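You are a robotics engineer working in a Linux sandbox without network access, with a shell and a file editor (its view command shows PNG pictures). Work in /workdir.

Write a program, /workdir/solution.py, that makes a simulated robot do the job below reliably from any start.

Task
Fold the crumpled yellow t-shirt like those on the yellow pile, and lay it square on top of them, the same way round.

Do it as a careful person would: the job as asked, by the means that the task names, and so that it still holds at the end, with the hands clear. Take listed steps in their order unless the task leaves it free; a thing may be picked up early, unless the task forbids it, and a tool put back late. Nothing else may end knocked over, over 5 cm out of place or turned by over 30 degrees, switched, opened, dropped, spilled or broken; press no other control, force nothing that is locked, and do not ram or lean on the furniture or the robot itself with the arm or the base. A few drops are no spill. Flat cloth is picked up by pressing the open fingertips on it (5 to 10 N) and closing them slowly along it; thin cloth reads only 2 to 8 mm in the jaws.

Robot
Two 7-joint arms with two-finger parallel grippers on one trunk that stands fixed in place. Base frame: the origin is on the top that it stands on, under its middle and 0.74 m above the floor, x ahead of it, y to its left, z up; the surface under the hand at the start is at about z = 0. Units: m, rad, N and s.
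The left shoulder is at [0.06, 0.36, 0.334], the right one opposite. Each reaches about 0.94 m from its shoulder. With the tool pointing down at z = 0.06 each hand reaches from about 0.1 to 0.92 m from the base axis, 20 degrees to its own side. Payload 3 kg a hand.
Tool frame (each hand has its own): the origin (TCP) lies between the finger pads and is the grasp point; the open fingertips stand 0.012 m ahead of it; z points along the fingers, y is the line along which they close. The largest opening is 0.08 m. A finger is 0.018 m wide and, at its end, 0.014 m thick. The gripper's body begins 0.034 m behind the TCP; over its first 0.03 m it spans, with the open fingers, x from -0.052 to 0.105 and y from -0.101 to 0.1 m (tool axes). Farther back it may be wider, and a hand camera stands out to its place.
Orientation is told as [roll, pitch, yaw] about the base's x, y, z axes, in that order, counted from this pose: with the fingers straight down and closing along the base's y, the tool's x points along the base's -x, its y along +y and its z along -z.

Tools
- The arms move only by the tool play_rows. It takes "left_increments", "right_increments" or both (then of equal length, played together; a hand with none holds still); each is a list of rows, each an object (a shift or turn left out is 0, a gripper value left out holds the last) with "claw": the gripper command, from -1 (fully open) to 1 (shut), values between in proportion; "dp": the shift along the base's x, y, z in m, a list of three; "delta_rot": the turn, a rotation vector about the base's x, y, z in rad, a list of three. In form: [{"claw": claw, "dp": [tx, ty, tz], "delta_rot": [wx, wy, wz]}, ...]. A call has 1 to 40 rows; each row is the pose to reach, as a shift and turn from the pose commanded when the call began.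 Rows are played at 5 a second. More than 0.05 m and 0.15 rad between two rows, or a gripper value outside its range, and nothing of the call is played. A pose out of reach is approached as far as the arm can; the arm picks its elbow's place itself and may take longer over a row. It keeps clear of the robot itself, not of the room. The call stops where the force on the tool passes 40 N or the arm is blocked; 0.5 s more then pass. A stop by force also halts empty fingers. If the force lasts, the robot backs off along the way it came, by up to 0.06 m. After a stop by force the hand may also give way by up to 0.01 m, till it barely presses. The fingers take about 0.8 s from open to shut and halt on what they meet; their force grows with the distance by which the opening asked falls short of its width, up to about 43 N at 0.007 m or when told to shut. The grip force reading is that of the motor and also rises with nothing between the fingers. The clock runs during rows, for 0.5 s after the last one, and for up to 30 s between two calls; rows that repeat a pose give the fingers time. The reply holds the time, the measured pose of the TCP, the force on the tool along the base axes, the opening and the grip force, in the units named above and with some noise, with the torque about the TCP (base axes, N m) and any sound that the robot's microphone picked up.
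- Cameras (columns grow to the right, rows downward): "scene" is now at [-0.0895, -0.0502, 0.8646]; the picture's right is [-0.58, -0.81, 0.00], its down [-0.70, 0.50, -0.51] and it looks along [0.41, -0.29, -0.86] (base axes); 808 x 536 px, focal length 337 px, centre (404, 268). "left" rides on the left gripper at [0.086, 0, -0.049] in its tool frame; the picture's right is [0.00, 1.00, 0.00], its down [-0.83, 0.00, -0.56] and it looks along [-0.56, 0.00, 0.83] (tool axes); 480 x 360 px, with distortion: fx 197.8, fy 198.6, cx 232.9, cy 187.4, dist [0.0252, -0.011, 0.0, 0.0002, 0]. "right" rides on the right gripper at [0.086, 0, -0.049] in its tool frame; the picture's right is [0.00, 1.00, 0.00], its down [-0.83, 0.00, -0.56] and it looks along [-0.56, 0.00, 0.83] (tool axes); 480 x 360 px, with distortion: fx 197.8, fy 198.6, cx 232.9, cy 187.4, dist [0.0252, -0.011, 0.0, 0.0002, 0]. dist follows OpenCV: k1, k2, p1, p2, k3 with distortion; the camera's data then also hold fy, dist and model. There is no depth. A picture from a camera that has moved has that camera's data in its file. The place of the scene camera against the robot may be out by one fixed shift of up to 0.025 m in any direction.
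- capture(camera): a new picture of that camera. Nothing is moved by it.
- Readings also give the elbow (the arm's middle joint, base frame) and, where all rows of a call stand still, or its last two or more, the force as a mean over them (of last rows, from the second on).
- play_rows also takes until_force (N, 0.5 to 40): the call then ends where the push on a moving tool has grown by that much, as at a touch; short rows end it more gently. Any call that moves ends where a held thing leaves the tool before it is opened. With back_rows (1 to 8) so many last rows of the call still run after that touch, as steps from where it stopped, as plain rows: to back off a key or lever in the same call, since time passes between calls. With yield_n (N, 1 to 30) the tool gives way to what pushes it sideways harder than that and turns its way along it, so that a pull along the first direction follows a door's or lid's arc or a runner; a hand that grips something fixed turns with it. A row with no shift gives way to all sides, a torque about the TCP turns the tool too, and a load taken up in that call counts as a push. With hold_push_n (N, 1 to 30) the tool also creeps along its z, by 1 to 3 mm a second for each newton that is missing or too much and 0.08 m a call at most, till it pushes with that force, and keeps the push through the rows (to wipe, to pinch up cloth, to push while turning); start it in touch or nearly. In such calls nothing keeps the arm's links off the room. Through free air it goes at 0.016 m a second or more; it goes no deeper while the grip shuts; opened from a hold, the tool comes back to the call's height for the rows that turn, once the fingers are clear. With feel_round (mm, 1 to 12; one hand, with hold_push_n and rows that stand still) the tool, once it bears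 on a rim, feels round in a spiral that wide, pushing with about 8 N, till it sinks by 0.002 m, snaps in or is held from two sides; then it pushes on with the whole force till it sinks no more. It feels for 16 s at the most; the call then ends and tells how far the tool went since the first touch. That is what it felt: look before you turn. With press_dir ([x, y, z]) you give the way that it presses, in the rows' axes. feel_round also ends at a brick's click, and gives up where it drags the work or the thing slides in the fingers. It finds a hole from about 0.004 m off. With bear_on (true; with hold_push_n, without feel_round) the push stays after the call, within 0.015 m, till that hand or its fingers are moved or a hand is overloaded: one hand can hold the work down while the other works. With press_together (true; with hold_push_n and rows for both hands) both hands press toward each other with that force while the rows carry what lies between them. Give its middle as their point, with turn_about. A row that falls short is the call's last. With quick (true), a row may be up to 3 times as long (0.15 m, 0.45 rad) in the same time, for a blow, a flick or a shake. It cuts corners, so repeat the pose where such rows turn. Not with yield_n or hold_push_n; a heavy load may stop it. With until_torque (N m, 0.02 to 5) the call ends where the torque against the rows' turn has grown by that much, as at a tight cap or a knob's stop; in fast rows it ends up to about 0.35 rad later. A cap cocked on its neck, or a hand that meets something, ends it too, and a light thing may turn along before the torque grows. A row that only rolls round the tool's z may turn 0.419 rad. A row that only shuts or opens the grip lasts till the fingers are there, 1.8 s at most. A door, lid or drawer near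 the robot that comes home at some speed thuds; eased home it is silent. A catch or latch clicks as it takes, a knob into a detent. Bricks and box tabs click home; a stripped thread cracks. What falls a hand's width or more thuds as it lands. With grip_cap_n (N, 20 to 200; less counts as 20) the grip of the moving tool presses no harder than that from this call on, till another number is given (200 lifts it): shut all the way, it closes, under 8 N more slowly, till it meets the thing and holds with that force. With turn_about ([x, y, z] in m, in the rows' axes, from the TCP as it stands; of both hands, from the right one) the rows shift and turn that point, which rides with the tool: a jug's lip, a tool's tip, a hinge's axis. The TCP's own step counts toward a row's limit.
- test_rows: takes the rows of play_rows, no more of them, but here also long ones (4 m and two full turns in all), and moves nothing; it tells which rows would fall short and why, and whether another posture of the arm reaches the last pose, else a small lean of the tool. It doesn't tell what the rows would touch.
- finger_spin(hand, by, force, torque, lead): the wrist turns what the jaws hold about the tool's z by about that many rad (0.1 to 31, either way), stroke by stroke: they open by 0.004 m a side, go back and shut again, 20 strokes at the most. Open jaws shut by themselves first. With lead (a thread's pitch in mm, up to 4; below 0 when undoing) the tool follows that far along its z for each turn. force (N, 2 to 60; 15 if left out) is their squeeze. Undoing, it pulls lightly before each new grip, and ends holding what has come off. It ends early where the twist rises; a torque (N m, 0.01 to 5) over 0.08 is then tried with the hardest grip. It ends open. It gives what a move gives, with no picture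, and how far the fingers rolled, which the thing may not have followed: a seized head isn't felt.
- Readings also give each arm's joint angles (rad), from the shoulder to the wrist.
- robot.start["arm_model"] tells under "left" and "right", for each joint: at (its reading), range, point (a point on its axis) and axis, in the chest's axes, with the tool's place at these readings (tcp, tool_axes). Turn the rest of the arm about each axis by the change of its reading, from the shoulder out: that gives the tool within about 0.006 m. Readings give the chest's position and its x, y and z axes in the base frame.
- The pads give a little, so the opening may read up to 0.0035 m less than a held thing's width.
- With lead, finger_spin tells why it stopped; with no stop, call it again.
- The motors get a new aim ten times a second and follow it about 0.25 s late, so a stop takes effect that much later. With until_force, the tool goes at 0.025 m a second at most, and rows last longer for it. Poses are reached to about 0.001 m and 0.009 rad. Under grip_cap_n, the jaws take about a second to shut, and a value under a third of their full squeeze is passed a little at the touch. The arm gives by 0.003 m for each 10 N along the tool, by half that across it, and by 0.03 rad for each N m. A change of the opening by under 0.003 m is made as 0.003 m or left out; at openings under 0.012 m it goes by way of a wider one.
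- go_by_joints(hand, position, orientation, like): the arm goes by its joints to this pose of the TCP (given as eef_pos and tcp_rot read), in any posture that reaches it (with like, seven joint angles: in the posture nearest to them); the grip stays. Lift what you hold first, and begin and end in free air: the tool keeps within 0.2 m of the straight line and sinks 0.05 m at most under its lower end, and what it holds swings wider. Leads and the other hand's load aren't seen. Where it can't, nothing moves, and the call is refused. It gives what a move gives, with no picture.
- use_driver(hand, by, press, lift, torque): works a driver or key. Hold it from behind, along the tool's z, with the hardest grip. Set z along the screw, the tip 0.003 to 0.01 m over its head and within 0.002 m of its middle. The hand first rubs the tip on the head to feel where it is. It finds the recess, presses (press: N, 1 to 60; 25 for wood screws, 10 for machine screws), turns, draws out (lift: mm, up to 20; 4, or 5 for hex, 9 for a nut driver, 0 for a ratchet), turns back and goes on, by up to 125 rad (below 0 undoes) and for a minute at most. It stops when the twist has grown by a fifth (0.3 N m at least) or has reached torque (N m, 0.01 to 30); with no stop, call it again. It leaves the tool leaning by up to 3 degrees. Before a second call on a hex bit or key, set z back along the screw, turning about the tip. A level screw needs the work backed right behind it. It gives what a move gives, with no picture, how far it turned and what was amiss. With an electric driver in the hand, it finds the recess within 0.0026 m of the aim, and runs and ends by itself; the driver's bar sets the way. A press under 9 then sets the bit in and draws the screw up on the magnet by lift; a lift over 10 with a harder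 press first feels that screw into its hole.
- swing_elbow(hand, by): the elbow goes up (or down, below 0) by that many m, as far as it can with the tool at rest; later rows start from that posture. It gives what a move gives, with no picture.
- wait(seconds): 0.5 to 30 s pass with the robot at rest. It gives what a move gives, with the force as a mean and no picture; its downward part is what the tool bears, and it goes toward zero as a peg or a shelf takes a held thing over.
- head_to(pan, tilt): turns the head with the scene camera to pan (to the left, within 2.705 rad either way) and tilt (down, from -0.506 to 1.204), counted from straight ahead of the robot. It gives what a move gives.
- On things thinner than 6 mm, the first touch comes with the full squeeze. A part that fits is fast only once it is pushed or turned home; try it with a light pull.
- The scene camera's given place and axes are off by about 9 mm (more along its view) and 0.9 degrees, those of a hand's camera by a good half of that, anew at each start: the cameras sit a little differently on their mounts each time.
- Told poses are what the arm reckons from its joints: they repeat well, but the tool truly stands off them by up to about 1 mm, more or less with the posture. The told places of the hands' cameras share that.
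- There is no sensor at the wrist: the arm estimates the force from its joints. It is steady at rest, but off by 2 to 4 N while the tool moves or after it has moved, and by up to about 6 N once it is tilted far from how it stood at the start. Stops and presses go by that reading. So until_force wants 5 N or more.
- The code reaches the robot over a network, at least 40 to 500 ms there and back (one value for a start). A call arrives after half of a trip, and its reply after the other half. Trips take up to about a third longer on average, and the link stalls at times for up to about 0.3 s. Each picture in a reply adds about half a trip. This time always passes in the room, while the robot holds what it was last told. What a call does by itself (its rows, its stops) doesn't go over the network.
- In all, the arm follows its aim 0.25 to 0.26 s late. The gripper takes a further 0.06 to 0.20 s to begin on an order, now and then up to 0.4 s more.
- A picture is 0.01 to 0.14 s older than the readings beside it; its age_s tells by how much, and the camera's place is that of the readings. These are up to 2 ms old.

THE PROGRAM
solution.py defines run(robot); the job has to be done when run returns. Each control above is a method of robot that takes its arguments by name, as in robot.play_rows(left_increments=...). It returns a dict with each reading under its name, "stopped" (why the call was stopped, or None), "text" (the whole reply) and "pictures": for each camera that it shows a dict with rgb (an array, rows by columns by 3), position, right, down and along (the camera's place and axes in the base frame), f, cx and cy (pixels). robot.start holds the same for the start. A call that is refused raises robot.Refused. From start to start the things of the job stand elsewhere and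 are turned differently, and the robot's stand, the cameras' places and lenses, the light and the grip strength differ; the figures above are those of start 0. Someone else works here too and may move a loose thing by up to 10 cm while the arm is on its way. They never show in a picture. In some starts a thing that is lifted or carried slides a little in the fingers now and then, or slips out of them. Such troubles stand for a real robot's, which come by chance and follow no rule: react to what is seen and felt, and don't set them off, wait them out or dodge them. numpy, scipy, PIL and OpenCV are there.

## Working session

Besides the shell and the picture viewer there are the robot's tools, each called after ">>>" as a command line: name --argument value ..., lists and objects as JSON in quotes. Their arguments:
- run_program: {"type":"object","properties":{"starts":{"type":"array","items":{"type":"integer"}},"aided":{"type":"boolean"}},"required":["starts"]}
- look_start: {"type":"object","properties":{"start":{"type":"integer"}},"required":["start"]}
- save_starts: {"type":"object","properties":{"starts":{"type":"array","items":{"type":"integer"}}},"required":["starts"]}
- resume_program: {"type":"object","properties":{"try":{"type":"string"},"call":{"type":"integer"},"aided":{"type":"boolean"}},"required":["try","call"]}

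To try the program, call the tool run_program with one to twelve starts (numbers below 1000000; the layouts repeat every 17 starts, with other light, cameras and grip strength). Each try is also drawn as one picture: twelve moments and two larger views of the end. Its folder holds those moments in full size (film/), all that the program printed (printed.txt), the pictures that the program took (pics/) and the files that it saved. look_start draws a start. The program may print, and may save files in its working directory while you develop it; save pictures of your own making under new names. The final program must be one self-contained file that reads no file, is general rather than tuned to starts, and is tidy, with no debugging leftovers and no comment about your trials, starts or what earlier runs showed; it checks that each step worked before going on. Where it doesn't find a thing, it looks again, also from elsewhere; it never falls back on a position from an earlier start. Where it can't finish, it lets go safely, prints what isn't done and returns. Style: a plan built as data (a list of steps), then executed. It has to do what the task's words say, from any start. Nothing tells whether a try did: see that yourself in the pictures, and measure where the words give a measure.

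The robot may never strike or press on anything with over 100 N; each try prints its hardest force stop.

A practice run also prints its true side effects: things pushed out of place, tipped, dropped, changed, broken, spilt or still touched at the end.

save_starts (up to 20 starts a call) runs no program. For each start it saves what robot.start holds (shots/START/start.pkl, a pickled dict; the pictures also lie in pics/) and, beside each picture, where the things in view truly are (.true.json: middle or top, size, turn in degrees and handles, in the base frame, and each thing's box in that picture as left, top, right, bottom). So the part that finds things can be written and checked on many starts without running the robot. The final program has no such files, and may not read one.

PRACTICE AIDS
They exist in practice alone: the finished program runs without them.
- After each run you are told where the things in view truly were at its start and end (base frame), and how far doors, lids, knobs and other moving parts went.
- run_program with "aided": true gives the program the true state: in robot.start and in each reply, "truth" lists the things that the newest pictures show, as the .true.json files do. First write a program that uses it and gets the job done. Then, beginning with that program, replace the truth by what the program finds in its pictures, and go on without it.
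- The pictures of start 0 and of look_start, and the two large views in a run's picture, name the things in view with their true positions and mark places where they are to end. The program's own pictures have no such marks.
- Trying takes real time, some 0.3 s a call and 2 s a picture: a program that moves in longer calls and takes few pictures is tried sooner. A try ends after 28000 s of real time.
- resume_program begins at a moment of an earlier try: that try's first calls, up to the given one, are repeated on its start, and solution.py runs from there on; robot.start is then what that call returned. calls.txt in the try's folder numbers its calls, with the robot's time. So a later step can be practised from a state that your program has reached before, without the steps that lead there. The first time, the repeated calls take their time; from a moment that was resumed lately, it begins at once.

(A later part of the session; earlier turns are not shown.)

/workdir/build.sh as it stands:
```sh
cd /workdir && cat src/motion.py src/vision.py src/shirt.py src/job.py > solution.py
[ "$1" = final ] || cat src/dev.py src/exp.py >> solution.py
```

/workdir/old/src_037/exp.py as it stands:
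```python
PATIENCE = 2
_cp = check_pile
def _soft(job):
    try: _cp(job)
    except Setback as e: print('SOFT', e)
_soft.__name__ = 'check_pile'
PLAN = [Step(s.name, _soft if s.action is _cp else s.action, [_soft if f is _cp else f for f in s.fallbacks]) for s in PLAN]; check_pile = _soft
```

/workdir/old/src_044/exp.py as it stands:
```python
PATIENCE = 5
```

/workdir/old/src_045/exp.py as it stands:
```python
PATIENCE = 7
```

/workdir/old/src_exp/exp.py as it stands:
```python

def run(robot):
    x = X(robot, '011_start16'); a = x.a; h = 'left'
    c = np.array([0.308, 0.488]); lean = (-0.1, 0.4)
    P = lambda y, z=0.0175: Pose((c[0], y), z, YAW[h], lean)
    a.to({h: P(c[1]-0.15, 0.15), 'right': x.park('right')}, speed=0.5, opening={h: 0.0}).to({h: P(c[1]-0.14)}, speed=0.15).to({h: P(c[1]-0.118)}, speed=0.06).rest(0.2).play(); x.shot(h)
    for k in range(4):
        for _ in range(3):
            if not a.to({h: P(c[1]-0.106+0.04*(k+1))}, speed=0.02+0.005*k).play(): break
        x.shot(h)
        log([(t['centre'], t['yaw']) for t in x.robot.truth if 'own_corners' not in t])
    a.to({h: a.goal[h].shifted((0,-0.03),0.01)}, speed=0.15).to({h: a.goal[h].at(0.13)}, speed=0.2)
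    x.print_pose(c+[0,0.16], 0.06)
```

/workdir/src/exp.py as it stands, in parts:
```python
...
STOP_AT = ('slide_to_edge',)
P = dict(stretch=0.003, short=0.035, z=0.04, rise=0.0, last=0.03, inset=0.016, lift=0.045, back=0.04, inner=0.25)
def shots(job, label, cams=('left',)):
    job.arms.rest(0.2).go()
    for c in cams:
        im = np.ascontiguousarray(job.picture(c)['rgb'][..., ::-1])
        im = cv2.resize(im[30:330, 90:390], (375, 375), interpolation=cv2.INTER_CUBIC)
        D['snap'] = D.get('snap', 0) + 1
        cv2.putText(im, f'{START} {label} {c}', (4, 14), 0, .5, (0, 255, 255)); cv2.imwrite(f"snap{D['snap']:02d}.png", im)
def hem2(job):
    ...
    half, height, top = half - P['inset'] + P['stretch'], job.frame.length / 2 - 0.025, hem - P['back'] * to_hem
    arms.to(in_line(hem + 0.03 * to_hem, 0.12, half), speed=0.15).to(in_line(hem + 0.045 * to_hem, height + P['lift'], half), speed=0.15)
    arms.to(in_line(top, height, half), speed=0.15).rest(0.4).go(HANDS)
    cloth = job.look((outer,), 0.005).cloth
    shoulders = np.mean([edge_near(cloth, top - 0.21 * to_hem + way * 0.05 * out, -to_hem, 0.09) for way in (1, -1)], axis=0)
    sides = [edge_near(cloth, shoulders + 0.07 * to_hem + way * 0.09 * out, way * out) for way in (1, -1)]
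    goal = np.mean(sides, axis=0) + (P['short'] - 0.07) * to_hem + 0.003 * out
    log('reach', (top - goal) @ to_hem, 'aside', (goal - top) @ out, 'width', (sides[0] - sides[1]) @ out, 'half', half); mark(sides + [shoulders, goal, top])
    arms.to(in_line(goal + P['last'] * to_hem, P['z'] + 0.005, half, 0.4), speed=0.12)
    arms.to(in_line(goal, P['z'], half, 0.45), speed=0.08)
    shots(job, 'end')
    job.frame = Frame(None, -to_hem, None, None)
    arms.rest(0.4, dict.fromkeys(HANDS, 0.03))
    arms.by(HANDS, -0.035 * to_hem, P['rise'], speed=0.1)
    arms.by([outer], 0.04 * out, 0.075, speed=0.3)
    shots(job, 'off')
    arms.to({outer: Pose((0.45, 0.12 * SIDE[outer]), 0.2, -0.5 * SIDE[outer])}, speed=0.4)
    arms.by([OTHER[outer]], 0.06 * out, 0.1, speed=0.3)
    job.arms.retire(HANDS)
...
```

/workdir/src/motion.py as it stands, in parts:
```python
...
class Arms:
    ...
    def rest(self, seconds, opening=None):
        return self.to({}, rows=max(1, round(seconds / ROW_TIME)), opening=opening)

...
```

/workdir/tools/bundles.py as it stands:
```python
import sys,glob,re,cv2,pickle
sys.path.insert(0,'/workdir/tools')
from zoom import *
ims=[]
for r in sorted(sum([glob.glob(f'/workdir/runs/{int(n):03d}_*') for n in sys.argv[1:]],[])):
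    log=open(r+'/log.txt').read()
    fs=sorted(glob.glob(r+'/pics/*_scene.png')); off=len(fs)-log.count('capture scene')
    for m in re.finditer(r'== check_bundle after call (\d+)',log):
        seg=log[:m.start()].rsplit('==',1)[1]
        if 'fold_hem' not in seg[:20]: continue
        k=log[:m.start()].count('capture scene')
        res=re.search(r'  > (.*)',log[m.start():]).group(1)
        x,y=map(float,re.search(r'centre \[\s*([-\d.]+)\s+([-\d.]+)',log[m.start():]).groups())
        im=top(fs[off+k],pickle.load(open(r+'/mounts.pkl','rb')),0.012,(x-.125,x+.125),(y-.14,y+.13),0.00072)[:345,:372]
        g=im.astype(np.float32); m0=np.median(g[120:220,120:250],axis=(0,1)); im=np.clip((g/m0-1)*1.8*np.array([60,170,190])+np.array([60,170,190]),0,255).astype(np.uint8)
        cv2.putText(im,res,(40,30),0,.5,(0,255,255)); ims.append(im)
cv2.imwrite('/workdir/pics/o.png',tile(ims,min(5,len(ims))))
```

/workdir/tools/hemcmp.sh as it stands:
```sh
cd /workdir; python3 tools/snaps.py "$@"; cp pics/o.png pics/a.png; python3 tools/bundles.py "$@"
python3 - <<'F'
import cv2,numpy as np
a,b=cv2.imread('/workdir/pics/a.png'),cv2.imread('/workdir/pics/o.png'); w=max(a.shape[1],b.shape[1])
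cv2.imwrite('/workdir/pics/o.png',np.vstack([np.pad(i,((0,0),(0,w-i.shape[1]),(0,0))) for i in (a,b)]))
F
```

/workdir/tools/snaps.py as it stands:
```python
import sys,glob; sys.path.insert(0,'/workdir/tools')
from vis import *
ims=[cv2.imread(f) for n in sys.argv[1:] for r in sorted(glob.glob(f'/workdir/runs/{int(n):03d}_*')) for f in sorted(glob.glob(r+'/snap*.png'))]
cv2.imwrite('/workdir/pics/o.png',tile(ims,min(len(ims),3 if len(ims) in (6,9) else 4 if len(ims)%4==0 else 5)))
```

>>> resume_program --try "046_start44" --call 121

```text
start 44: the program ran to its end; ended at 316 s after 14 calls; force stops 0; side effects: none; picture: runs/066_start44/film.png
truly, at the start (base frame, m): yellow t-shirt middle [0.274, -0.002, 0.026], its own corners (two of the hem, then the upper outer ends) [[0.257, 0.004, 0.001], [0.291, -0.053, 0.001], [0.314, -0.088, 0.005], [0.207, 0.07, 0.001]], the middle of its top edge [0.277, -0.117, 0.001], 24% lying open
truly, at the end (base frame, m): yellow t-shirt middle [0.276, 0.06, 0.011], its own corners (two of the hem, then the upper outer ends) [[0.243, -0.047, 0.012], [0.331, -0.044, 0.013], [0.228, 0.047, 0.015], [0.312, 0.039, 0.007]], the middle of its top edge [0.285, -0.052, 0.002], 28% lying open; folded yellow t-shirt middle [0.305, 0.354, 0.031], turned 91.0 degrees; folded yellow t-shirt middle [0.295, 0.351, 0.01], turned 89.0 degrees
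Couldn't jump: jump
```

>>> resume_program --try "045_start43" --call 84

```text
start 43: the program ran to its end; ended at 245 s after 14 calls; force stops 0; side effects: none; picture: runs/067_start43/film.png
truly, at the start (base frame, m): yellow t-shirt middle [0.285, -0.027, 0.026], its own corners (two of the hem, then the upper outer ends) [[0.267, -0.025, 0.001], [0.313, -0.073, 0.001], [0.342, -0.103, 0.005], [0.204, 0.03, 0.001]], the middle of its top edge [0.312, -0.139, 0.001], 24% lying open
truly, at the end (base frame, m): yellow t-shirt middle [0.274, 0.074, 0.012], its own corners (two of the hem, then the upper outer ends) [[0.231, -0.027, 0.007], [0.306, -0.021, 0.01], [0.222, 0.049, 0.01], [0.323, 0.042, 0.005]], the middle of its top edge [0.272, -0.038, 0.002], 27% lying open; folded yellow t-shirt middle [0.305, 0.355, 0.031], turned 90.0 degrees; folded yellow t-shirt middle [0.295, 0.352, 0.01], turned 88.0 degrees
Couldn't jump: jump
```

```bash
cd /workdir && for r in 065 066 067; do grep -A1 "^      r\|^reach\|  > " runs/${r}_*/log.txt | grep -v "^--" | cut -c1-110 | tail -18; echo; done; sh tools/hemcmp.sh 65 66 67
```

```text
      r [0.2156, 0.202, 0.018] [-0.004, 0.248, 0.007] F[-0.3, 0.1, 2.5] w0.0401 g0.4
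        qr [0.843, 0.726, 0.408, 1.988, -0.075, 0.576, 1.229]
      r [0.2154, 0.2022, 0.018] [-0.007, 0.243, 0.005] F[1.1, 0.3, 2.5] w0.0043 g12.8
        qr [0.852, 0.724, 0.403, 1.986, -0.079, 0.578, 1.236]
      r [0.2124, 0.1618, 0.1895] [-0.005, 0.25, 0.004] F[0.0, 0.9, -3.8] w0.0041 g11.5
        qr [0.719, 0.258, 0.524, 2.162, 0.14, 0.848, 1.131]
reach 0.16275000000000006 aside -0.013250000000000041 width 0.18150000000000005 half 0.07475000000000002
#8 play_rows  real 116 clock 276.9 
      r [0.2014, -0.0007, 0.0402] [0.452, 0.242, 0.06] F[1.3, 2.1, -1.4] w0.004 g11.2
        qr [-0.089, 0.745, 1.127, 2.784, 0.723, -0.274, 0.12]
      r [0.2018, -0.0358, 0.0407] [0.461, 0.243, 0.063] F[2.0, 1.3, -1.8] w0.0301 g0.1
        qr [-0.229, 0.761, 1.164, 2.876, 0.672, -0.304, 0.086]
      r [0.4007, -0.3013, 0.2598] [0.0, -0.004, 1.571] F[-0.9, 0.0, -2.0] w0.0301 g0.0
        qr [-2.077, 0.826, 2.234, 2.752, -0.705, 1.096, -0.85]
      r [0.3996, -0.2998, 0.2595] [-0.002, 0.0, 1.571] F[-1.0, -0.3, -2.1] w0.0301 g0.0
        qr [0.182, -0.541, -0.007, 2.803, -0.003, 0.88, -1.391]
  > 0.218x0.189 +0.008 -0.011 -89.1
   centre [0.273  0.0608]

      r [0.2127, 0.198, 0.018] [-0.002, 0.248, -0.023] F[-1.6, -0.6, 4.0] w0.0398 g0.1
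        qr [0.803, 0.726, 0.447, 2.012, -0.115, 0.555, 1.286]
      r [0.2131, 0.1979, 0.0183] [0.002, 0.246, -0.024] F[-0.1, -0.3, 4.8] w0.0036 g40.3
        qr [0.803, 0.724, 0.445, 2.016, -0.117, 0.55, 1.286]
      r [0.2077, 0.1577, 0.1898] [0.002, 0.248, -0.023] F[2.8, -0.5, -1.2] w0.0036 g41.7
        qr [0.658, 0.244, 0.588, 2.194, 0.138, 0.824, 1.162]
reach 0.16700000000000007 aside -0.004750000000000028 width 0.1875 half 0.07975000000000002
#8 play_rows  real 82 clock 303.1 
      r [0.2, -0.0099, 0.0403] [0.463, 0.242, 0.033] F[1.4, 1.6, -0.8] w0.0036 g40.7
        qr [-0.133, 0.771, 1.131, 2.826, 0.644, -0.323, 0.182]
      r [0.1985, -0.0443, 0.0408] [0.461, 0.242, 0.033] F[-0.3, 1.3, -0.9] w0.0296 g0.1
        qr [-0.253, 0.773, 1.155, 2.913, 0.6, -0.342, 0.155]
      r [0.3997, -0.3017, 0.2602] [0.003, -0.002, 1.571] F[-0.3, 1.7, -1.9] w0.0296 g0.1
        qr [-2.073, 0.833, 2.232, 2.752, -0.707, 1.105, -0.848]
      r [0.4, -0.2998, 0.2597] [0.002, -0.002, 1.574] F[0.3, 0.4, -0.4] w0.0296 g0.0
        qr [0.185, -0.538, -0.01, 2.8, -0.005, 0.881, -1.396]
  > 0.213x0.197 +0.009 -0.012 -87.6
   centre [0.2768 0.0518]

      r [0.211, 0.2043, 0.0177] [0.0, 0.248, -0.016] F[2.1, -3.3, 2.4] w0.0397 g0.6
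        qr [0.833, 0.733, 0.428, 1.99, -0.094, 0.564, 1.271]
      r [0.212, 0.2041, 0.0177] [0.003, 0.251, -0.016] F[0.2, -3.2, 3.0] w0.004 g26.1
        qr [0.827, 0.733, 0.431, 1.991, -0.091, 0.56, 1.265]
      r [0.2072, 0.1636, 0.1898] [0.003, 0.249, -0.017] F[0.0, 0.8, -0.8] w0.004 g26.2
        qr [0.691, 0.257, 0.56, 2.175, 0.141, 0.827, 1.159]
reach 0.17050000000000007 aside -0.006249999999999999 width 0.18950000000000009 half 0.07925000000000007
#8 play_rows  real 74 clock 230.4 
      r [0.1977, -0.0061, 0.0404] [0.459, 0.239, 0.035] F[2.8, -0.7, 1.1] w0.0037 g25.8
        qr [-0.108, 0.768, 1.127, 2.817, 0.651, -0.326, 0.188]
      r [0.1968, -0.0412, 0.0397] [0.457, 0.239, 0.035] F[3.0, 0.8, 1.0] w0.0298 g0.1
        qr [-0.232, 0.773, 1.15, 2.906, 0.604, -0.349, 0.159]
      r [0.4007, -0.3003, 0.2596] [0.005, -0.001, 1.572] F[0.7, 0.3, -2.8] w0.0298 g0.1
        qr [-2.068, 0.822, 2.231, 2.747, -0.703, 1.101, -0.848]
      r [0.3996, -0.3007, 0.2599] [0.0, -0.002, 1.567] F[0.9, 0.7, -2.1] w0.0298 g0.1
        qr [0.178, -0.543, -0.005, 2.801, 0.0, 0.881, -1.395]
  > 0.213x0.189 +0.009 -0.010 -91.6
   centre [0.2733 0.0664]
```

View /workdir/pics/o.png

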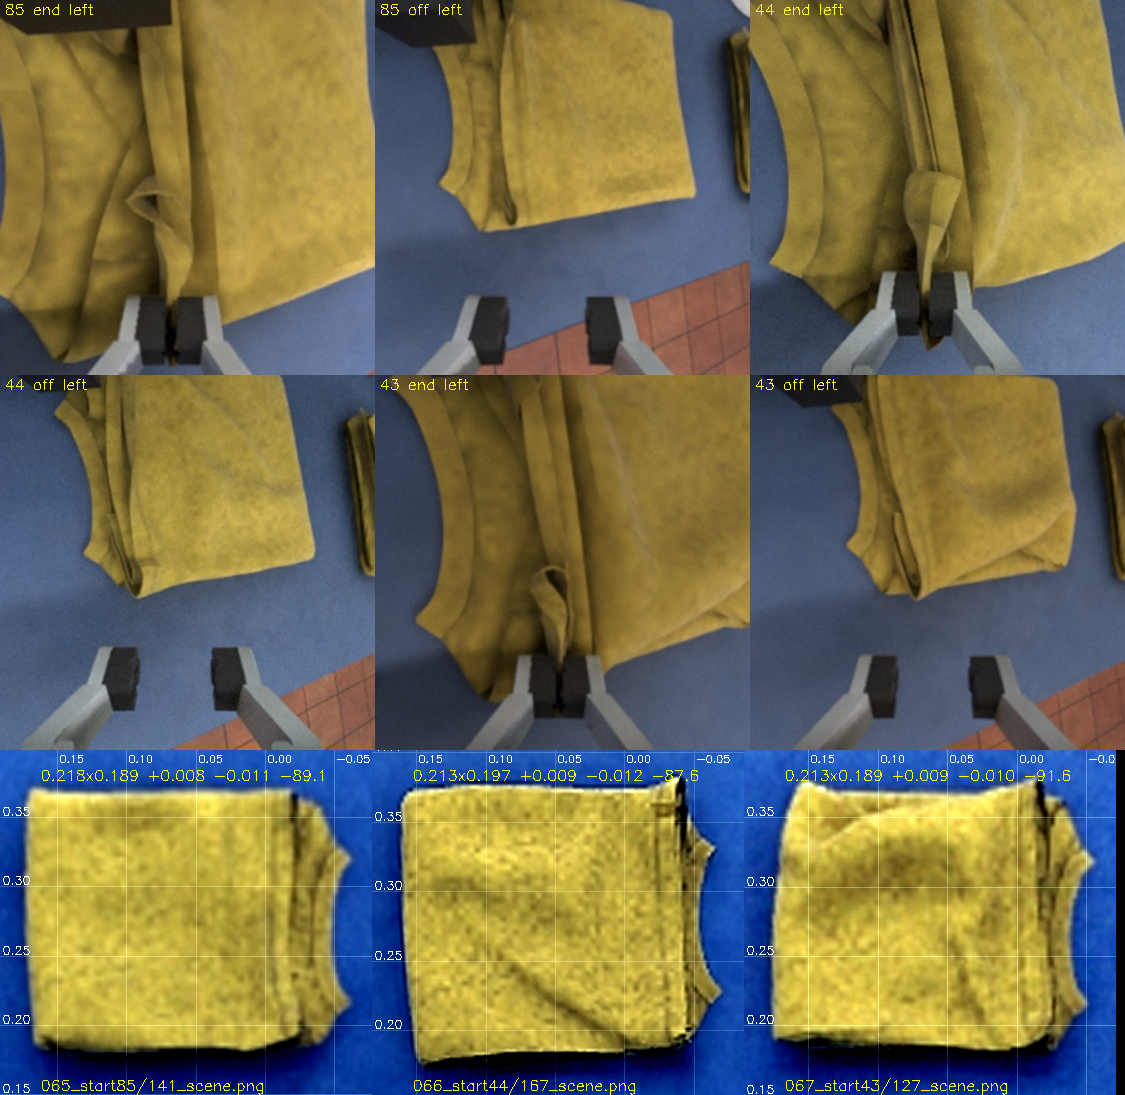

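```bash
cd /workdir && python3 - <<'E'
s=open('src/exp.py').read()
s=s.replace("inner=0.25)","inner=0.0, lean=0.36)")
s=s.replace("half, 0.4), speed=0.12)","half, P['lean']), speed=0.12)").replace("half, 0.45), speed=0.08)","half, P['lean']), speed=0.08)")
open('src/exp.py','w').write(s)
E
sh build.sh; grep -n "lean" src/exp.py
```

```text
4:P = dict(stretch=0.003, short=0.035, z=0.04, rise=0.0, last=0.03, inset=0.016, lift=0.045, back=0.04, inner=0.0, lean=0.36)
19:    def in_line(middle, z, half, lean=0.0):
20:        return {outer: Pose(middle + half * out, z, heading(out), lean * to_hem - 0.6 * out),
21:                OTHER[outer]: Pose(middle - half * out, z, heading(out), lean * to_hem - P['inner'] * out)}
34:    arms.to(in_line(goal + P['last'] * to_hem, P['z'] + 0.005, half, P['lean']), speed=0.12)
35:    arms.to(in_line(goal, P['z'], half, P['lean']), speed=0.08)
```

>>> resume_program --try "046_start85" --call 95

```text
start 85: the program ran to its end; ended at 320 s after 24 calls; force stops 0; side effects: none; picture: runs/068_start85/film.png
truly, at the start (base frame, m): yellow t-shirt middle [0.245, -0.162, 0.026], its own corners (two of the hem, then the upper outer ends) [[0.227, -0.155, 0.001], [0.26, -0.213, 0.001], [0.281, -0.25, 0.005], [0.181, -0.087, 0.001]], the middle of its top edge [0.243, -0.277, 0.001], 24% lying open
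truly, at the end (base frame, m): yellow t-shirt middle [0.269, 0.021, 0.012], its own corners (two of the hem, then the upper outer ends) [[0.233, -0.077, 0.015], [0.301, -0.061, 0.009], [0.215, -0.014, 0.009], [0.328, -0.007, 0.01]], the middle of its top edge [0.274, -0.097, 0.002], 27% lying open; folded yellow t-shirt middle [0.274, 0.202, 0.031], turned 94.0 degrees; folded yellow t-shirt middle [0.259, 0.202, 0.01], turned 89.0 degrees
Couldn't jump: jump
Couldn't fold the hem up to the shoulders: it found no way there; nothing moved
undone ['fold the hem up to the shoulders', 'check the folded shirt', "slide it to the table's edge", 'bring the pile within reach of both hands', 'lay the shirt on the pile', 'smooth the collar', 'check the pile']
```

>>> resume_program --try "046_start44" --call 121

```text
start 44: the program ran to its end; ended at 325 s after 14 calls; force stops 0; side effects: none; picture: runs/069_start44/film.png
truly, at the start (base frame, m): yellow t-shirt middle [0.274, -0.002, 0.026], its own corners (two of the hem, then the upper outer ends) [[0.257, 0.004, 0.001], [0.291, -0.053, 0.001], [0.314, -0.088, 0.005], [0.207, 0.07, 0.001]], the middle of its top edge [0.277, -0.117, 0.001], 24% lying open
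truly, at the end (base frame, m): yellow t-shirt middle [0.27, 0.063, 0.011], its own corners (two of the hem, then the upper outer ends) [[0.241, -0.041, 0.012], [0.328, -0.039, 0.015], [0.222, 0.048, 0.015], [0.306, 0.043, 0.007]], the middle of its top edge [0.281, -0.049, 0.002], 28% lying open; folded yellow t-shirt middle [0.305, 0.354, 0.031], turned 92.0 degrees; folded yellow t-shirt middle [0.295, 0.35, 0.01], turned 89.0 degrees
Couldn't jump: jump
```

>>> resume_program --try "045_start43" --call 84

```text
start 43: the program ran to its end; ended at 251 s after 14 calls; force stops 0; side effects: none; picture: runs/070_start43/film.png
truly, at the start (base frame, m): yellow t-shirt middle [0.285, -0.027, 0.026], its own corners (two of the hem, then the upper outer ends) [[0.267, -0.025, 0.001], [0.313, -0.073, 0.001], [0.342, -0.103, 0.005], [0.204, 0.03, 0.001]], the middle of its top edge [0.312, -0.139, 0.001], 24% lying open
truly, at the end (base frame, m): yellow t-shirt middle [0.276, 0.071, 0.012], its own corners (two of the hem, then the upper outer ends) [[0.231, -0.035, 0.006], [0.311, -0.03, 0.007], [0.224, 0.047, 0.01], [0.324, 0.041, 0.005]], the middle of its top edge [0.274, -0.039, 0.002], 27% lying open; folded yellow t-shirt middle [0.305, 0.355, 0.031], turned 90.0 degrees; folded yellow t-shirt middle [0.295, 0.352, 0.01], turned 88.0 degrees
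Couldn't jump: jump
```

```bash
cd /workdir && for r in 068 069 070; do grep -A1 "^      r\|^reach\|  > " runs/${r}_*/log.txt | grep -v "^--" | cut -c1-110 | tail -14; echo; done; sh tools/hemcmp.sh 68 69 70
```

```text
      r [0.4, -0.3005, 0.2601] [0.0, -0.004, 1.565] F[1.1, -0.3, -1.8] w0.0502 g0.1
        qr [-1.772, 1.229, 2.023, 2.705, -1.023, 1.438, -0.592]
      r [0.4, -0.3005, 0.2601] [0.0, -0.004, 1.565] F[1.1, -0.3, -1.8] w0.0502 g0.1
        qr [-1.772, 1.229, 2.023, 2.705, -1.023, 1.438, -0.592]
      r [0.4001, -0.2998, 0.2591] [0.0, -0.003, 1.576] F[0.3, 0.5, -1.9] w0.0502 g0.1
        qr [-1.768, 1.229, 2.021, 2.705, -1.026, 1.436, -0.597]
      r [0.4004, -0.2999, 0.2597] [0.0, 0.002, 1.575] F[-0.3, 0.0, -2.5] w0.0502 g0.1
        qr [0.18, -0.538, -0.005, 2.8, -0.005, 0.88, -1.396]
  > [0.273 0.368] 3.5 sea 4.8
#20 play_rows  real 182 clock 304.5 
  > [0.272 0.199] 3.4 sea 5.0
== clear_hands after call 22 clock 316.6
      r [0.3992, -0.3003, 0.2604] [0.0, 0.002, 1.567] F[-1.0, -0.8, -1.2] w0.0502 g0.0
        qr [0.18, -0.543, -0.005, 2.801, -0.003, 0.885, -1.389]

      r [0.2078, 0.158, 0.1892] [0.003, -0.007, -0.021] F[-0.5, 2.5, -1.5] w0.0043 g12.2
        qr [0.726, 0.204, 0.569, 2.251, -0.175, 0.719, 1.438]
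reach 0.16275000000000003 aside -0.00875000000000005 width 0.18750000000000003 half 0.07975000000000002
#8 play_rows  real 111 clock 306.9 
      r [0.1955, -0.0048, 0.0401] [0.365, -0.005, -0.021] F[0.1, 0.7, -0.6] w0.0043 g12.3
        qr [0.969, 0.396, 0.077, 2.873, -0.321, -0.469, 1.367]
      r [0.1947, -0.0399, 0.04] [0.365, 0.053, -0.011] F[0.3, 0.1, -1.0] w0.0303 g0.1
        qr [0.81, 0.387, 0.098, 2.936, -0.49, -0.492, 1.386]
      r [0.3994, -0.3008, 0.2603] [0.004, -0.003, 1.574] F[-1.3, 1.3, -0.7] w0.0303 g0.1
        qr [-1.775, 1.223, 2.026, 2.704, -1.016, 1.436, -0.6]
      r [0.4, -0.2999, 0.2593] [-0.004, -0.002, 1.571] F[-1.0, 2.4, 0.3] w0.0303 g0.0
        qr [0.182, -0.541, -0.007, 2.803, -0.003, 0.874, -1.393]
  > 0.212x0.198 +0.009 -0.014 -86.4
   centre [0.2709 0.054 ]

      r [0.2074, 0.1635, 0.1898] [0.0, -0.002, -0.018] F[0.6, 1.8, -2.2] w0.0037 g25.9
        qr [0.667, 0.23, 0.635, 2.227, -0.206, 0.738, 1.459]
reach 0.1720000000000001 aside -0.005000000000000037 width 0.18800000000000008 half 0.07925000000000007
#8 play_rows  real 79 clock 230.6 
      r [0.1988, -0.0081, 0.0395] [0.356, -0.003, -0.016] F[2.8, -0.4, 0.1] w0.0037 g26.2
        qr [0.965, 0.393, 0.058, 2.873, -0.358, -0.459, 1.379]
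      r [0.1982, -0.0426, 0.0397] [0.365, 0.079, 0.0] F[1.4, -0.5, -0.4] w0.0298 g0.1
        qr [0.742, 0.393, 0.105, 2.92, -0.606, -0.468, 1.431]
      r [0.4005, -0.2997, 0.2599] [0.004, 0.0, 1.576] F[1.1, 1.3, -1.2] w0.0298 g0.1
        qr [-1.777, 1.204, 2.026, 2.702, -1.009, 1.422, -0.607]
      r [0.4, -0.3001, 0.2599] [-0.002, 0.003, 1.566] F[2.3, 0.3, -2.7] w0.0298 g0.1
        qr [0.182, -0.541, -0.007, 2.801, -0.009, 0.88, -1.386]
  > 0.210x0.193 +0.010 -0.011 -91.0
   centre [0.2761 0.0638]
```

View /workdir/pics/o.png

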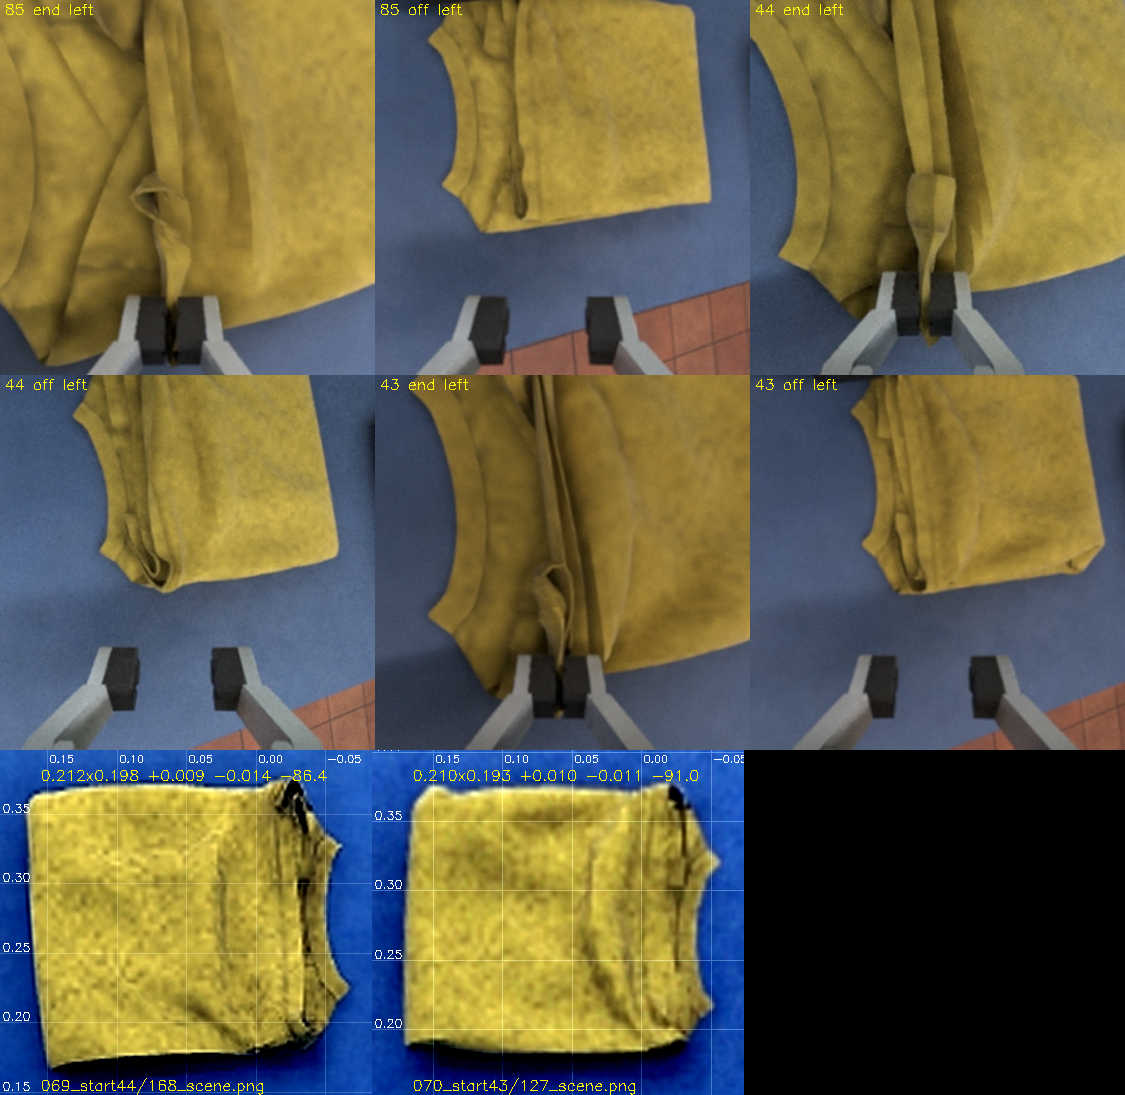

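```bash
cd /workdir && python3 - <<'E'
s=open('src/exp.py').read()
s=s.replace("lean=0.36)","lean=0.53)").replace("short=0.035","short=0.033")
s=s.replace("half, P['lean']), speed=0.12)","half, P['lean'] - 0.06), speed=0.12)")
s=s.replace("    shots(job, 'end')\n","    arms.rest(0.2)\n")
open('src/exp.py','w').write(s)
E
sh build.sh; sed -n 28,48p src/exp.py
```

```text
    arms.to(in_line(top, height, half), speed=0.15).rest(0.4).go(HANDS)
    cloth = job.look((outer,), 0.005).cloth
    shoulders = np.mean([edge_near(cloth, top - 0.21 * to_hem + way * 0.05 * out, -to_hem, 0.09) for way in (1, -1)], axis=0)
    sides = [edge_near(cloth, shoulders + 0.07 * to_hem + way * 0.09 * out, way * out) for way in (1, -1)]
    goal = np.mean(sides, axis=0) + (P['short'] - 0.07) * to_hem + 0.003 * out
    log('reach', (top - goal) @ to_hem, 'aside', (goal - top) @ out, 'width', (sides[0] - sides[1]) @ out, 'half', half); mark(sides + [shoulders, goal, top])
    arms.to(in_line(goal + P['last'] * to_hem, P['z'] + 0.005, half, P['lean'] - 0.06), speed=0.12)
    arms.to(in_line(goal, P['z'], half, P['lean']), speed=0.08)
    arms.rest(0.2)
    job.frame = Frame(None, -to_hem, None, None)
    arms.rest(0.4, dict.fromkeys(HANDS, 0.03))
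    arms.by(HANDS, -0.035 * to_hem, P['rise'], speed=0.1)
    arms.by([outer], 0.04 * out, 0.075, speed=0.3)
    shots(job, 'off')
    arms.to({outer: Pose((0.45, 0.12 * SIDE[outer]), 0.2, -0.5 * SIDE[outer])}, speed=0.4)
    arms.by([OTHER[outer]], 0.06 * out, 0.1, speed=0.3)
    job.arms.retire(HANDS)
hem2.__name__ = 'fold_hem'
PLAN[:] = [Step(s.name, hem2 if s.action is fold_hem else s.action, s.fallbacks) for s in PLAN]
fold_hem = hem2
```

>>> resume_program --try "046_start85" --call 95

```text
start 85: the program ran to its end; ended at 285 s after 12 calls; force stops 0; side effects: tee pile was pushed out of place; picture: runs/071_start85/film.png
truly, at the start (base frame, m): yellow t-shirt middle [0.245, -0.162, 0.026], its own corners (two of the hem, then the upper outer ends) [[0.227, -0.155, 0.001], [0.26, -0.213, 0.001], [0.281, -0.25, 0.005], [0.181, -0.087, 0.001]], the middle of its top edge [0.243, -0.277, 0.001], 24% lying open
truly, at the end (base frame, m): yellow t-shirt middle [0.283, 0.071, 0.013], its own corners (two of the hem, then the upper outer ends) [[0.236, -0.038, 0.006], [0.32, -0.026, 0.007], [0.226, 0.044, 0.01], [0.339, 0.046, 0.01]], the middle of its top edge [0.282, -0.042, 0.002], 26% lying open; folded yellow t-shirt middle [0.274, 0.372, 0.031], turned 93.0 degrees; folded yellow t-shirt middle [0.26, 0.374, 0.01], turned 87.0 degrees
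Couldn't jump: jump
```

>>> resume_program --try "046_start44" --call 121

```text
start 44: the program ran to its end; ended at 318 s after 12 calls; force stops 0; side effects: none; picture: runs/072_start44/film.png
truly, at the start (base frame, m): yellow t-shirt middle [0.274, -0.002, 0.026], its own corners (two of the hem, then the upper outer ends) [[0.257, 0.004, 0.001], [0.291, -0.053, 0.001], [0.314, -0.088, 0.005], [0.207, 0.07, 0.001]], the middle of its top edge [0.277, -0.117, 0.001], 24% lying open
truly, at the end (base frame, m): yellow t-shirt middle [0.27, 0.066, 0.011], its own corners (two of the hem, then the upper outer ends) [[0.239, -0.037, 0.013], [0.328, -0.04, 0.01], [0.223, 0.052, 0.015], [0.307, 0.045, 0.007]], the middle of its top edge [0.28, -0.047, 0.002], 29% lying open; folded yellow t-shirt middle [0.306, 0.354, 0.031], turned 91.0 degrees; folded yellow t-shirt middle [0.296, 0.35, 0.01], turned 89.0 degrees
Couldn't jump: jump
```

>>> resume_program --try "045_start43" --call 84

```text
start 43: the program ran to its end; ended at 246 s after 12 calls; force stops 0; side effects: none; picture: runs/073_start43/film.png
truly, at the start (base frame, m): yellow t-shirt middle [0.285, -0.027, 0.026], its own corners (two of the hem, then the upper outer ends) [[0.267, -0.025, 0.001], [0.313, -0.073, 0.001], [0.342, -0.103, 0.005], [0.204, 0.03, 0.001]], the middle of its top edge [0.312, -0.139, 0.001], 24% lying open
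truly, at the end (base frame, m): yellow t-shirt middle [0.277, 0.071, 0.012], its own corners (two of the hem, then the upper outer ends) [[0.234, -0.034, 0.006], [0.312, -0.029, 0.007], [0.225, 0.049, 0.01], [0.325, 0.041, 0.005]], the middle of its top edge [0.274, -0.039, 0.002], 27% lying open; folded yellow t-shirt middle [0.305, 0.355, 0.031], turned 91.0 degrees; folded yellow t-shirt middle [0.295, 0.352, 0.01], turned 88.0 degrees
Couldn't jump: jump
```

```bash
cd /workdir && for r in 071 072 073; do grep -A1 "^      r\|^reach\|  > " runs/${r}_*/log.txt | grep -v "^--" | cut -c1-110 | tail -12; echo; done; sh tools/hemcmp.sh 71 72 73
```

```text
      r [0.2125, 0.1618, 0.1891] [-0.002, 0.0, 0.005] F[-0.2, 0.3, -2.4] w0.0043 g11.2
        qr [0.731, 0.22, 0.559, 2.227, -0.175, 0.735, 1.405]
reach 0.17700000000000007 aside -0.003750000000000063 width 0.18150000000000002 half 0.07475000000000002
#8 play_rows  real 107 clock 277.6 
      r [0.2105, -0.05, 0.0403] [0.531, -0.005, 0.009] F[1.2, 0.2, -2.3] w0.0302 g0.1
        qr [1.703, 0.258, -0.511, 2.745, 2.419, 0.449, -1.164]
      r [0.3999, -0.3009, 0.26] [0.002, 0.002, 1.569] F[-0.2, 0.9, -0.6] w0.0302 g0.1
        qr [0.63, -0.597, -0.478, 2.789, -0.332, 0.925, -1.14]
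      r [0.4003, -0.2995, 0.2605] [0.004, 0.002, 1.569] F[-0.7, -0.4, -1.7] w0.0302 g0.1
        qr [0.183, -0.538, -0.007, 2.796, -0.005, 0.887, -1.388]
  > 0.211x0.185 +0.009 -0.010 -90.4
   centre [0.2836 0.0629]

      r [0.2082, 0.1585, 0.1892] [0.002, -0.004, -0.021] F[-0.3, 2.3, -1.1] w0.0037 g12.2
        qr [0.723, 0.206, 0.571, 2.248, -0.173, 0.723, 1.436]
reach 0.16325000000000006 aside -0.010750000000000039 width 0.18750000000000003 half 0.07975000000000002
#8 play_rows  real 118 clock 310.8 
      r [0.1929, -0.0402, 0.0397] [0.534, -0.003, -0.022] F[-0.1, 1.3, -0.5] w0.0298 g0.0
        qr [1.908, 0.286, -0.627, 2.744, 2.499, 0.454, -1.112]
      r [0.4, -0.301, 0.2601] [0.005, -0.002, 1.565] F[0.1, 0.9, 0.5] w0.0298 g0.0
        qr [0.728, -0.627, -0.581, 2.78, -0.403, 0.951, -1.082]
      r [0.4006, -0.3003, 0.2593] [0.002, -0.002, 1.571] F[0.6, 0.3, -1.3] w0.0298 g0.1
        qr [0.187, -0.536, -0.014, 2.798, -0.007, 0.881, -1.393]
  > 0.213x0.196 +0.010 -0.013 -88.1
   centre [0.2705 0.0564]

      r [0.207, 0.1637, 0.1894] [0.001, -0.002, -0.017] F[3.5, 1.2, -0.4] w0.0037 g7.7
        qr [0.668, 0.23, 0.634, 2.229, -0.204, 0.735, 1.457]
reach 0.17525000000000007 aside -0.00399999999999999 width 0.1890000000000001 half 0.07925000000000007
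#8 play_rows  real 99 clock 238.1 
      r [0.1988, -0.0456, 0.0394] [0.529, -0.005, -0.017] F[2.4, 0.4, 0.4] w0.0298 g0.0
        qr [1.857, 0.279, -0.606, 2.749, 2.478, 0.454, -1.127]
      r [0.4003, -0.3011, 0.2596] [0.005, 0.0, 1.571] F[2.1, 0.0, -1.8] w0.0298 g0.1
        qr [0.703, -0.616, -0.555, 2.782, -0.384, 0.942, -1.103]
      r [0.4002, -0.3002, 0.26] [-0.005, 0.003, 1.573] F[1.3, -0.7, -2.1] w0.0298 g0.1
        qr [0.182, -0.541, -0.007, 2.801, -0.01, 0.876, -1.389]
  > 0.210x0.188 +0.012 -0.010 -91.7
   centre [0.2762 0.0644]
```

View /workdir/pics/o.png

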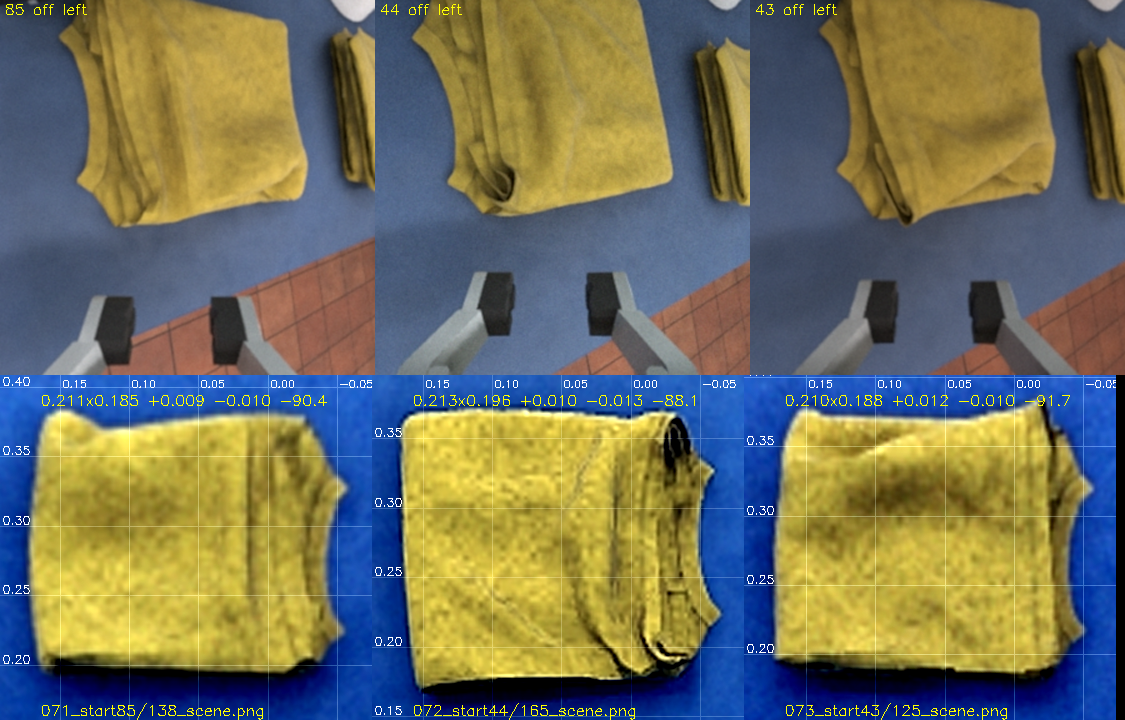

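```bash
cd /workdir && python3 - <<'E'
s=open('src/exp.py').read()
import re
s=re.sub(r"P = dict\(.*\)\n","P = dict(stretch=0.005, short=0.032, z=0.04, rise=0.0, last=0.03, inset=0.015, lift=0.025, back=0.06, inner=0.0, lean=0.48)\n",s,1)
s=s.replace("    shots(job, 'off')\n","")
open('src/exp.py','w').write(s)
E
sh build.sh; sed -n 4p src/exp.py
```

```text
P = dict(stretch=0.005, short=0.032, z=0.04, rise=0.0, last=0.03, inset=0.015, lift=0.025, back=0.06, inner=0.0, lean=0.48)<stdin>:3: DeprecationWarning: 'count' is passed as positional argument
```

>>> resume_program --try "046_start85" --call 95

```text
start 85: the program ran to its end; ended at 282 s after 10 calls; force stops 0; side effects: tee pile was pushed out of place; picture: runs/074_start85/film.png
truly, at the start (base frame, m): yellow t-shirt middle [0.245, -0.162, 0.026], its own corners (two of the hem, then the upper outer ends) [[0.227, -0.155, 0.001], [0.26, -0.213, 0.001], [0.281, -0.25, 0.005], [0.181, -0.087, 0.001]], the middle of its top edge [0.243, -0.277, 0.001], 24% lying open
truly, at the end (base frame, m): yellow t-shirt middle [0.284, 0.041, 0.012], its own corners (two of the hem, then the upper outer ends) [[0.25, -0.059, 0.012], [0.318, -0.053, 0.011], [0.229, 0.008, 0.01], [0.343, 0.01, 0.008]], the middle of its top edge [0.285, -0.077, 0.002], 27% lying open; folded yellow t-shirt middle [0.274, 0.372, 0.031], turned 93.0 degrees; folded yellow t-shirt middle [0.26, 0.374, 0.01], turned 87.0 degrees
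Couldn't jump: jump
```

>>> resume_program --try "046_start44" --call 121

```text
start 44: the program ran to its end; ended at 317 s after 10 calls; force stops 0; side effects: none; picture: runs/075_start44/film.png
truly, at the start (base frame, m): yellow t-shirt middle [0.274, -0.002, 0.026], its own corners (two of the hem, then the upper outer ends) [[0.257, 0.004, 0.001], [0.291, -0.053, 0.001], [0.314, -0.088, 0.005], [0.207, 0.07, 0.001]], the middle of its top edge [0.277, -0.117, 0.001], 24% lying open
truly, at the end (base frame, m): yellow t-shirt middle [0.272, 0.041, 0.011], its own corners (two of the hem, then the upper outer ends) [[0.235, -0.063, 0.011], [0.329, -0.064, 0.01], [0.222, 0.025, 0.013], [0.308, 0.019, 0.007]], the middle of its top edge [0.279, -0.072, 0.002], 29% lying open; folded yellow t-shirt middle [0.305, 0.354, 0.031], turned 91.0 degrees; folded yellow t-shirt middle [0.295, 0.351, 0.01], turned 89.0 degrees
Couldn't jump: jump
```

>>> resume_program --try "045_start43" --call 84

```text
start 43: the program ran to its end; ended at 240 s after 10 calls; force stops 0; side effects: none; picture: runs/076_start43/film.png
truly, at the start (base frame, m): yellow t-shirt middle [0.285, -0.027, 0.026], its own corners (two of the hem, then the upper outer ends) [[0.267, -0.025, 0.001], [0.313, -0.073, 0.001], [0.342, -0.103, 0.005], [0.204, 0.03, 0.001]], the middle of its top edge [0.312, -0.139, 0.001], 24% lying open
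truly, at the end (base frame, m): yellow t-shirt middle [0.278, 0.048, 0.011], its own corners (two of the hem, then the upper outer ends) [[0.229, -0.057, 0.006], [0.31, -0.061, 0.009], [0.225, 0.025, 0.01], [0.324, 0.017, 0.005]], the middle of its top edge [0.272, -0.062, 0.002], 27% lying open; folded yellow t-shirt middle [0.305, 0.355, 0.031], turned 90.0 degrees; folded yellow t-shirt middle [0.295, 0.352, 0.01], turned 88.0 degrees
Couldn't jump: jump
```

```bash
cd /workdir && for r in 074 075 076; do grep -A1 "^      r\|^reach\|  > " runs/${r}_*/log.txt | grep -v "^--" | cut -c1-110 | tail -10; echo; done; python3 tools/bundles.py 74 75 76; cp pics/o.png pics/a.png; python3 tools/bundles.py 46; python3 - <<'F'
import cv2,numpy as np
a,b=cv2.imread('/workdir/pics/a.png'),cv2.imread('/workdir/pics/o.png'); w=max(a.shape[1],b.shape[1])
cv2.imwrite('/workdir/pics/o.png',np.vstack([np.pad(i,((0,0),(0,w-i.shape[1]),(0,0))) for i in (a,b)]))
F
```

```text
      r [0.2096, 0.142, 0.1888] [-0.002, 0.0, 0.007] F[-2.4, -1.0, 0.0] w0.004 g10.9
        qr [0.667, 0.169, 0.614, 2.299, -0.148, 0.712, 1.381]
reach 0.17725000000000005 aside -0.0037500000000000224 width 0.18150000000000008 half 0.07775000000000003
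#8 play_rows  real 99 clock 279.6 
      r [0.3998, -0.3012, 0.2601] [0.0, -0.007, 1.573] F[0.9, -0.2, -2.1] w0.0297 g0.1
        qr [0.738, -0.639, -0.595, 2.786, -0.415, 0.948, -1.08]
      r [0.4005, -0.2997, 0.2599] [0.0, -0.004, 1.569] F[-0.8, -0.6, -0.8] w0.0297 g0.2
        qr [0.187, -0.538, -0.014, 2.8, -0.005, 0.88, -1.393]
  > 0.221x0.181 +0.008 -0.009 -90.1
   centre [0.2833 0.032 ]

      r [0.2043, 0.1377, 0.1894] [0.002, -0.002, -0.019] F[0.0, 1.8, -1.5] w0.0041 g15.1
        qr [0.7, 0.145, 0.588, 2.321, -0.127, 0.7, 1.4]
reach 0.16550000000000006 aside -0.008250000000000039 width 0.18750000000000003 half 0.08275000000000002
#8 play_rows  real 122 clock 314.6 
      r [0.4004, -0.3006, 0.2604] [0.004, -0.004, 1.571] F[-1.1, 2.7, -1.1] w0.0301 g0.0
        qr [0.761, -0.641, -0.614, 2.779, -0.428, 0.958, -1.066]
      r [0.3998, -0.2999, 0.2598] [-0.002, 0.0, 1.572] F[0.0, 1.3, -1.7] w0.0301 g0.1
        qr [0.185, -0.541, -0.009, 2.801, -0.007, 0.88, -1.391]
  > 0.213x0.197 +0.010 -0.013 -89.0
   centre [0.2721 0.0317]

      r [0.2039, 0.1434, 0.19] [0.002, -0.004, -0.019] F[3.2, -0.2, -3.3] w0.0037 g26.2
        qr [0.644, 0.168, 0.649, 2.302, -0.161, 0.709, 1.426]
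reach 0.1765000000000001 aside -0.004750000000000008 width 0.18750000000000008 half 0.08225000000000007
#8 play_rows  real 88 clock 237.7 
      r [0.4005, -0.3003, 0.2601] [0.007, -0.004, 1.576] F[2.3, -0.8, -2.4] w0.0295 g0.1
        qr [0.778, -0.642, -0.628, 2.775, -0.438, 0.963, -1.063]
      r [0.4002, -0.3002, 0.2602] [0.0, -0.002, 1.567] F[0.7, 0.6, -0.6] w0.0295 g0.1
        qr [0.185, -0.539, -0.012, 2.8, -0.007, 0.881, -1.388]
  > 0.212x0.192 +0.010 -0.010 -92.5
   centre [0.2775 0.0421]
```

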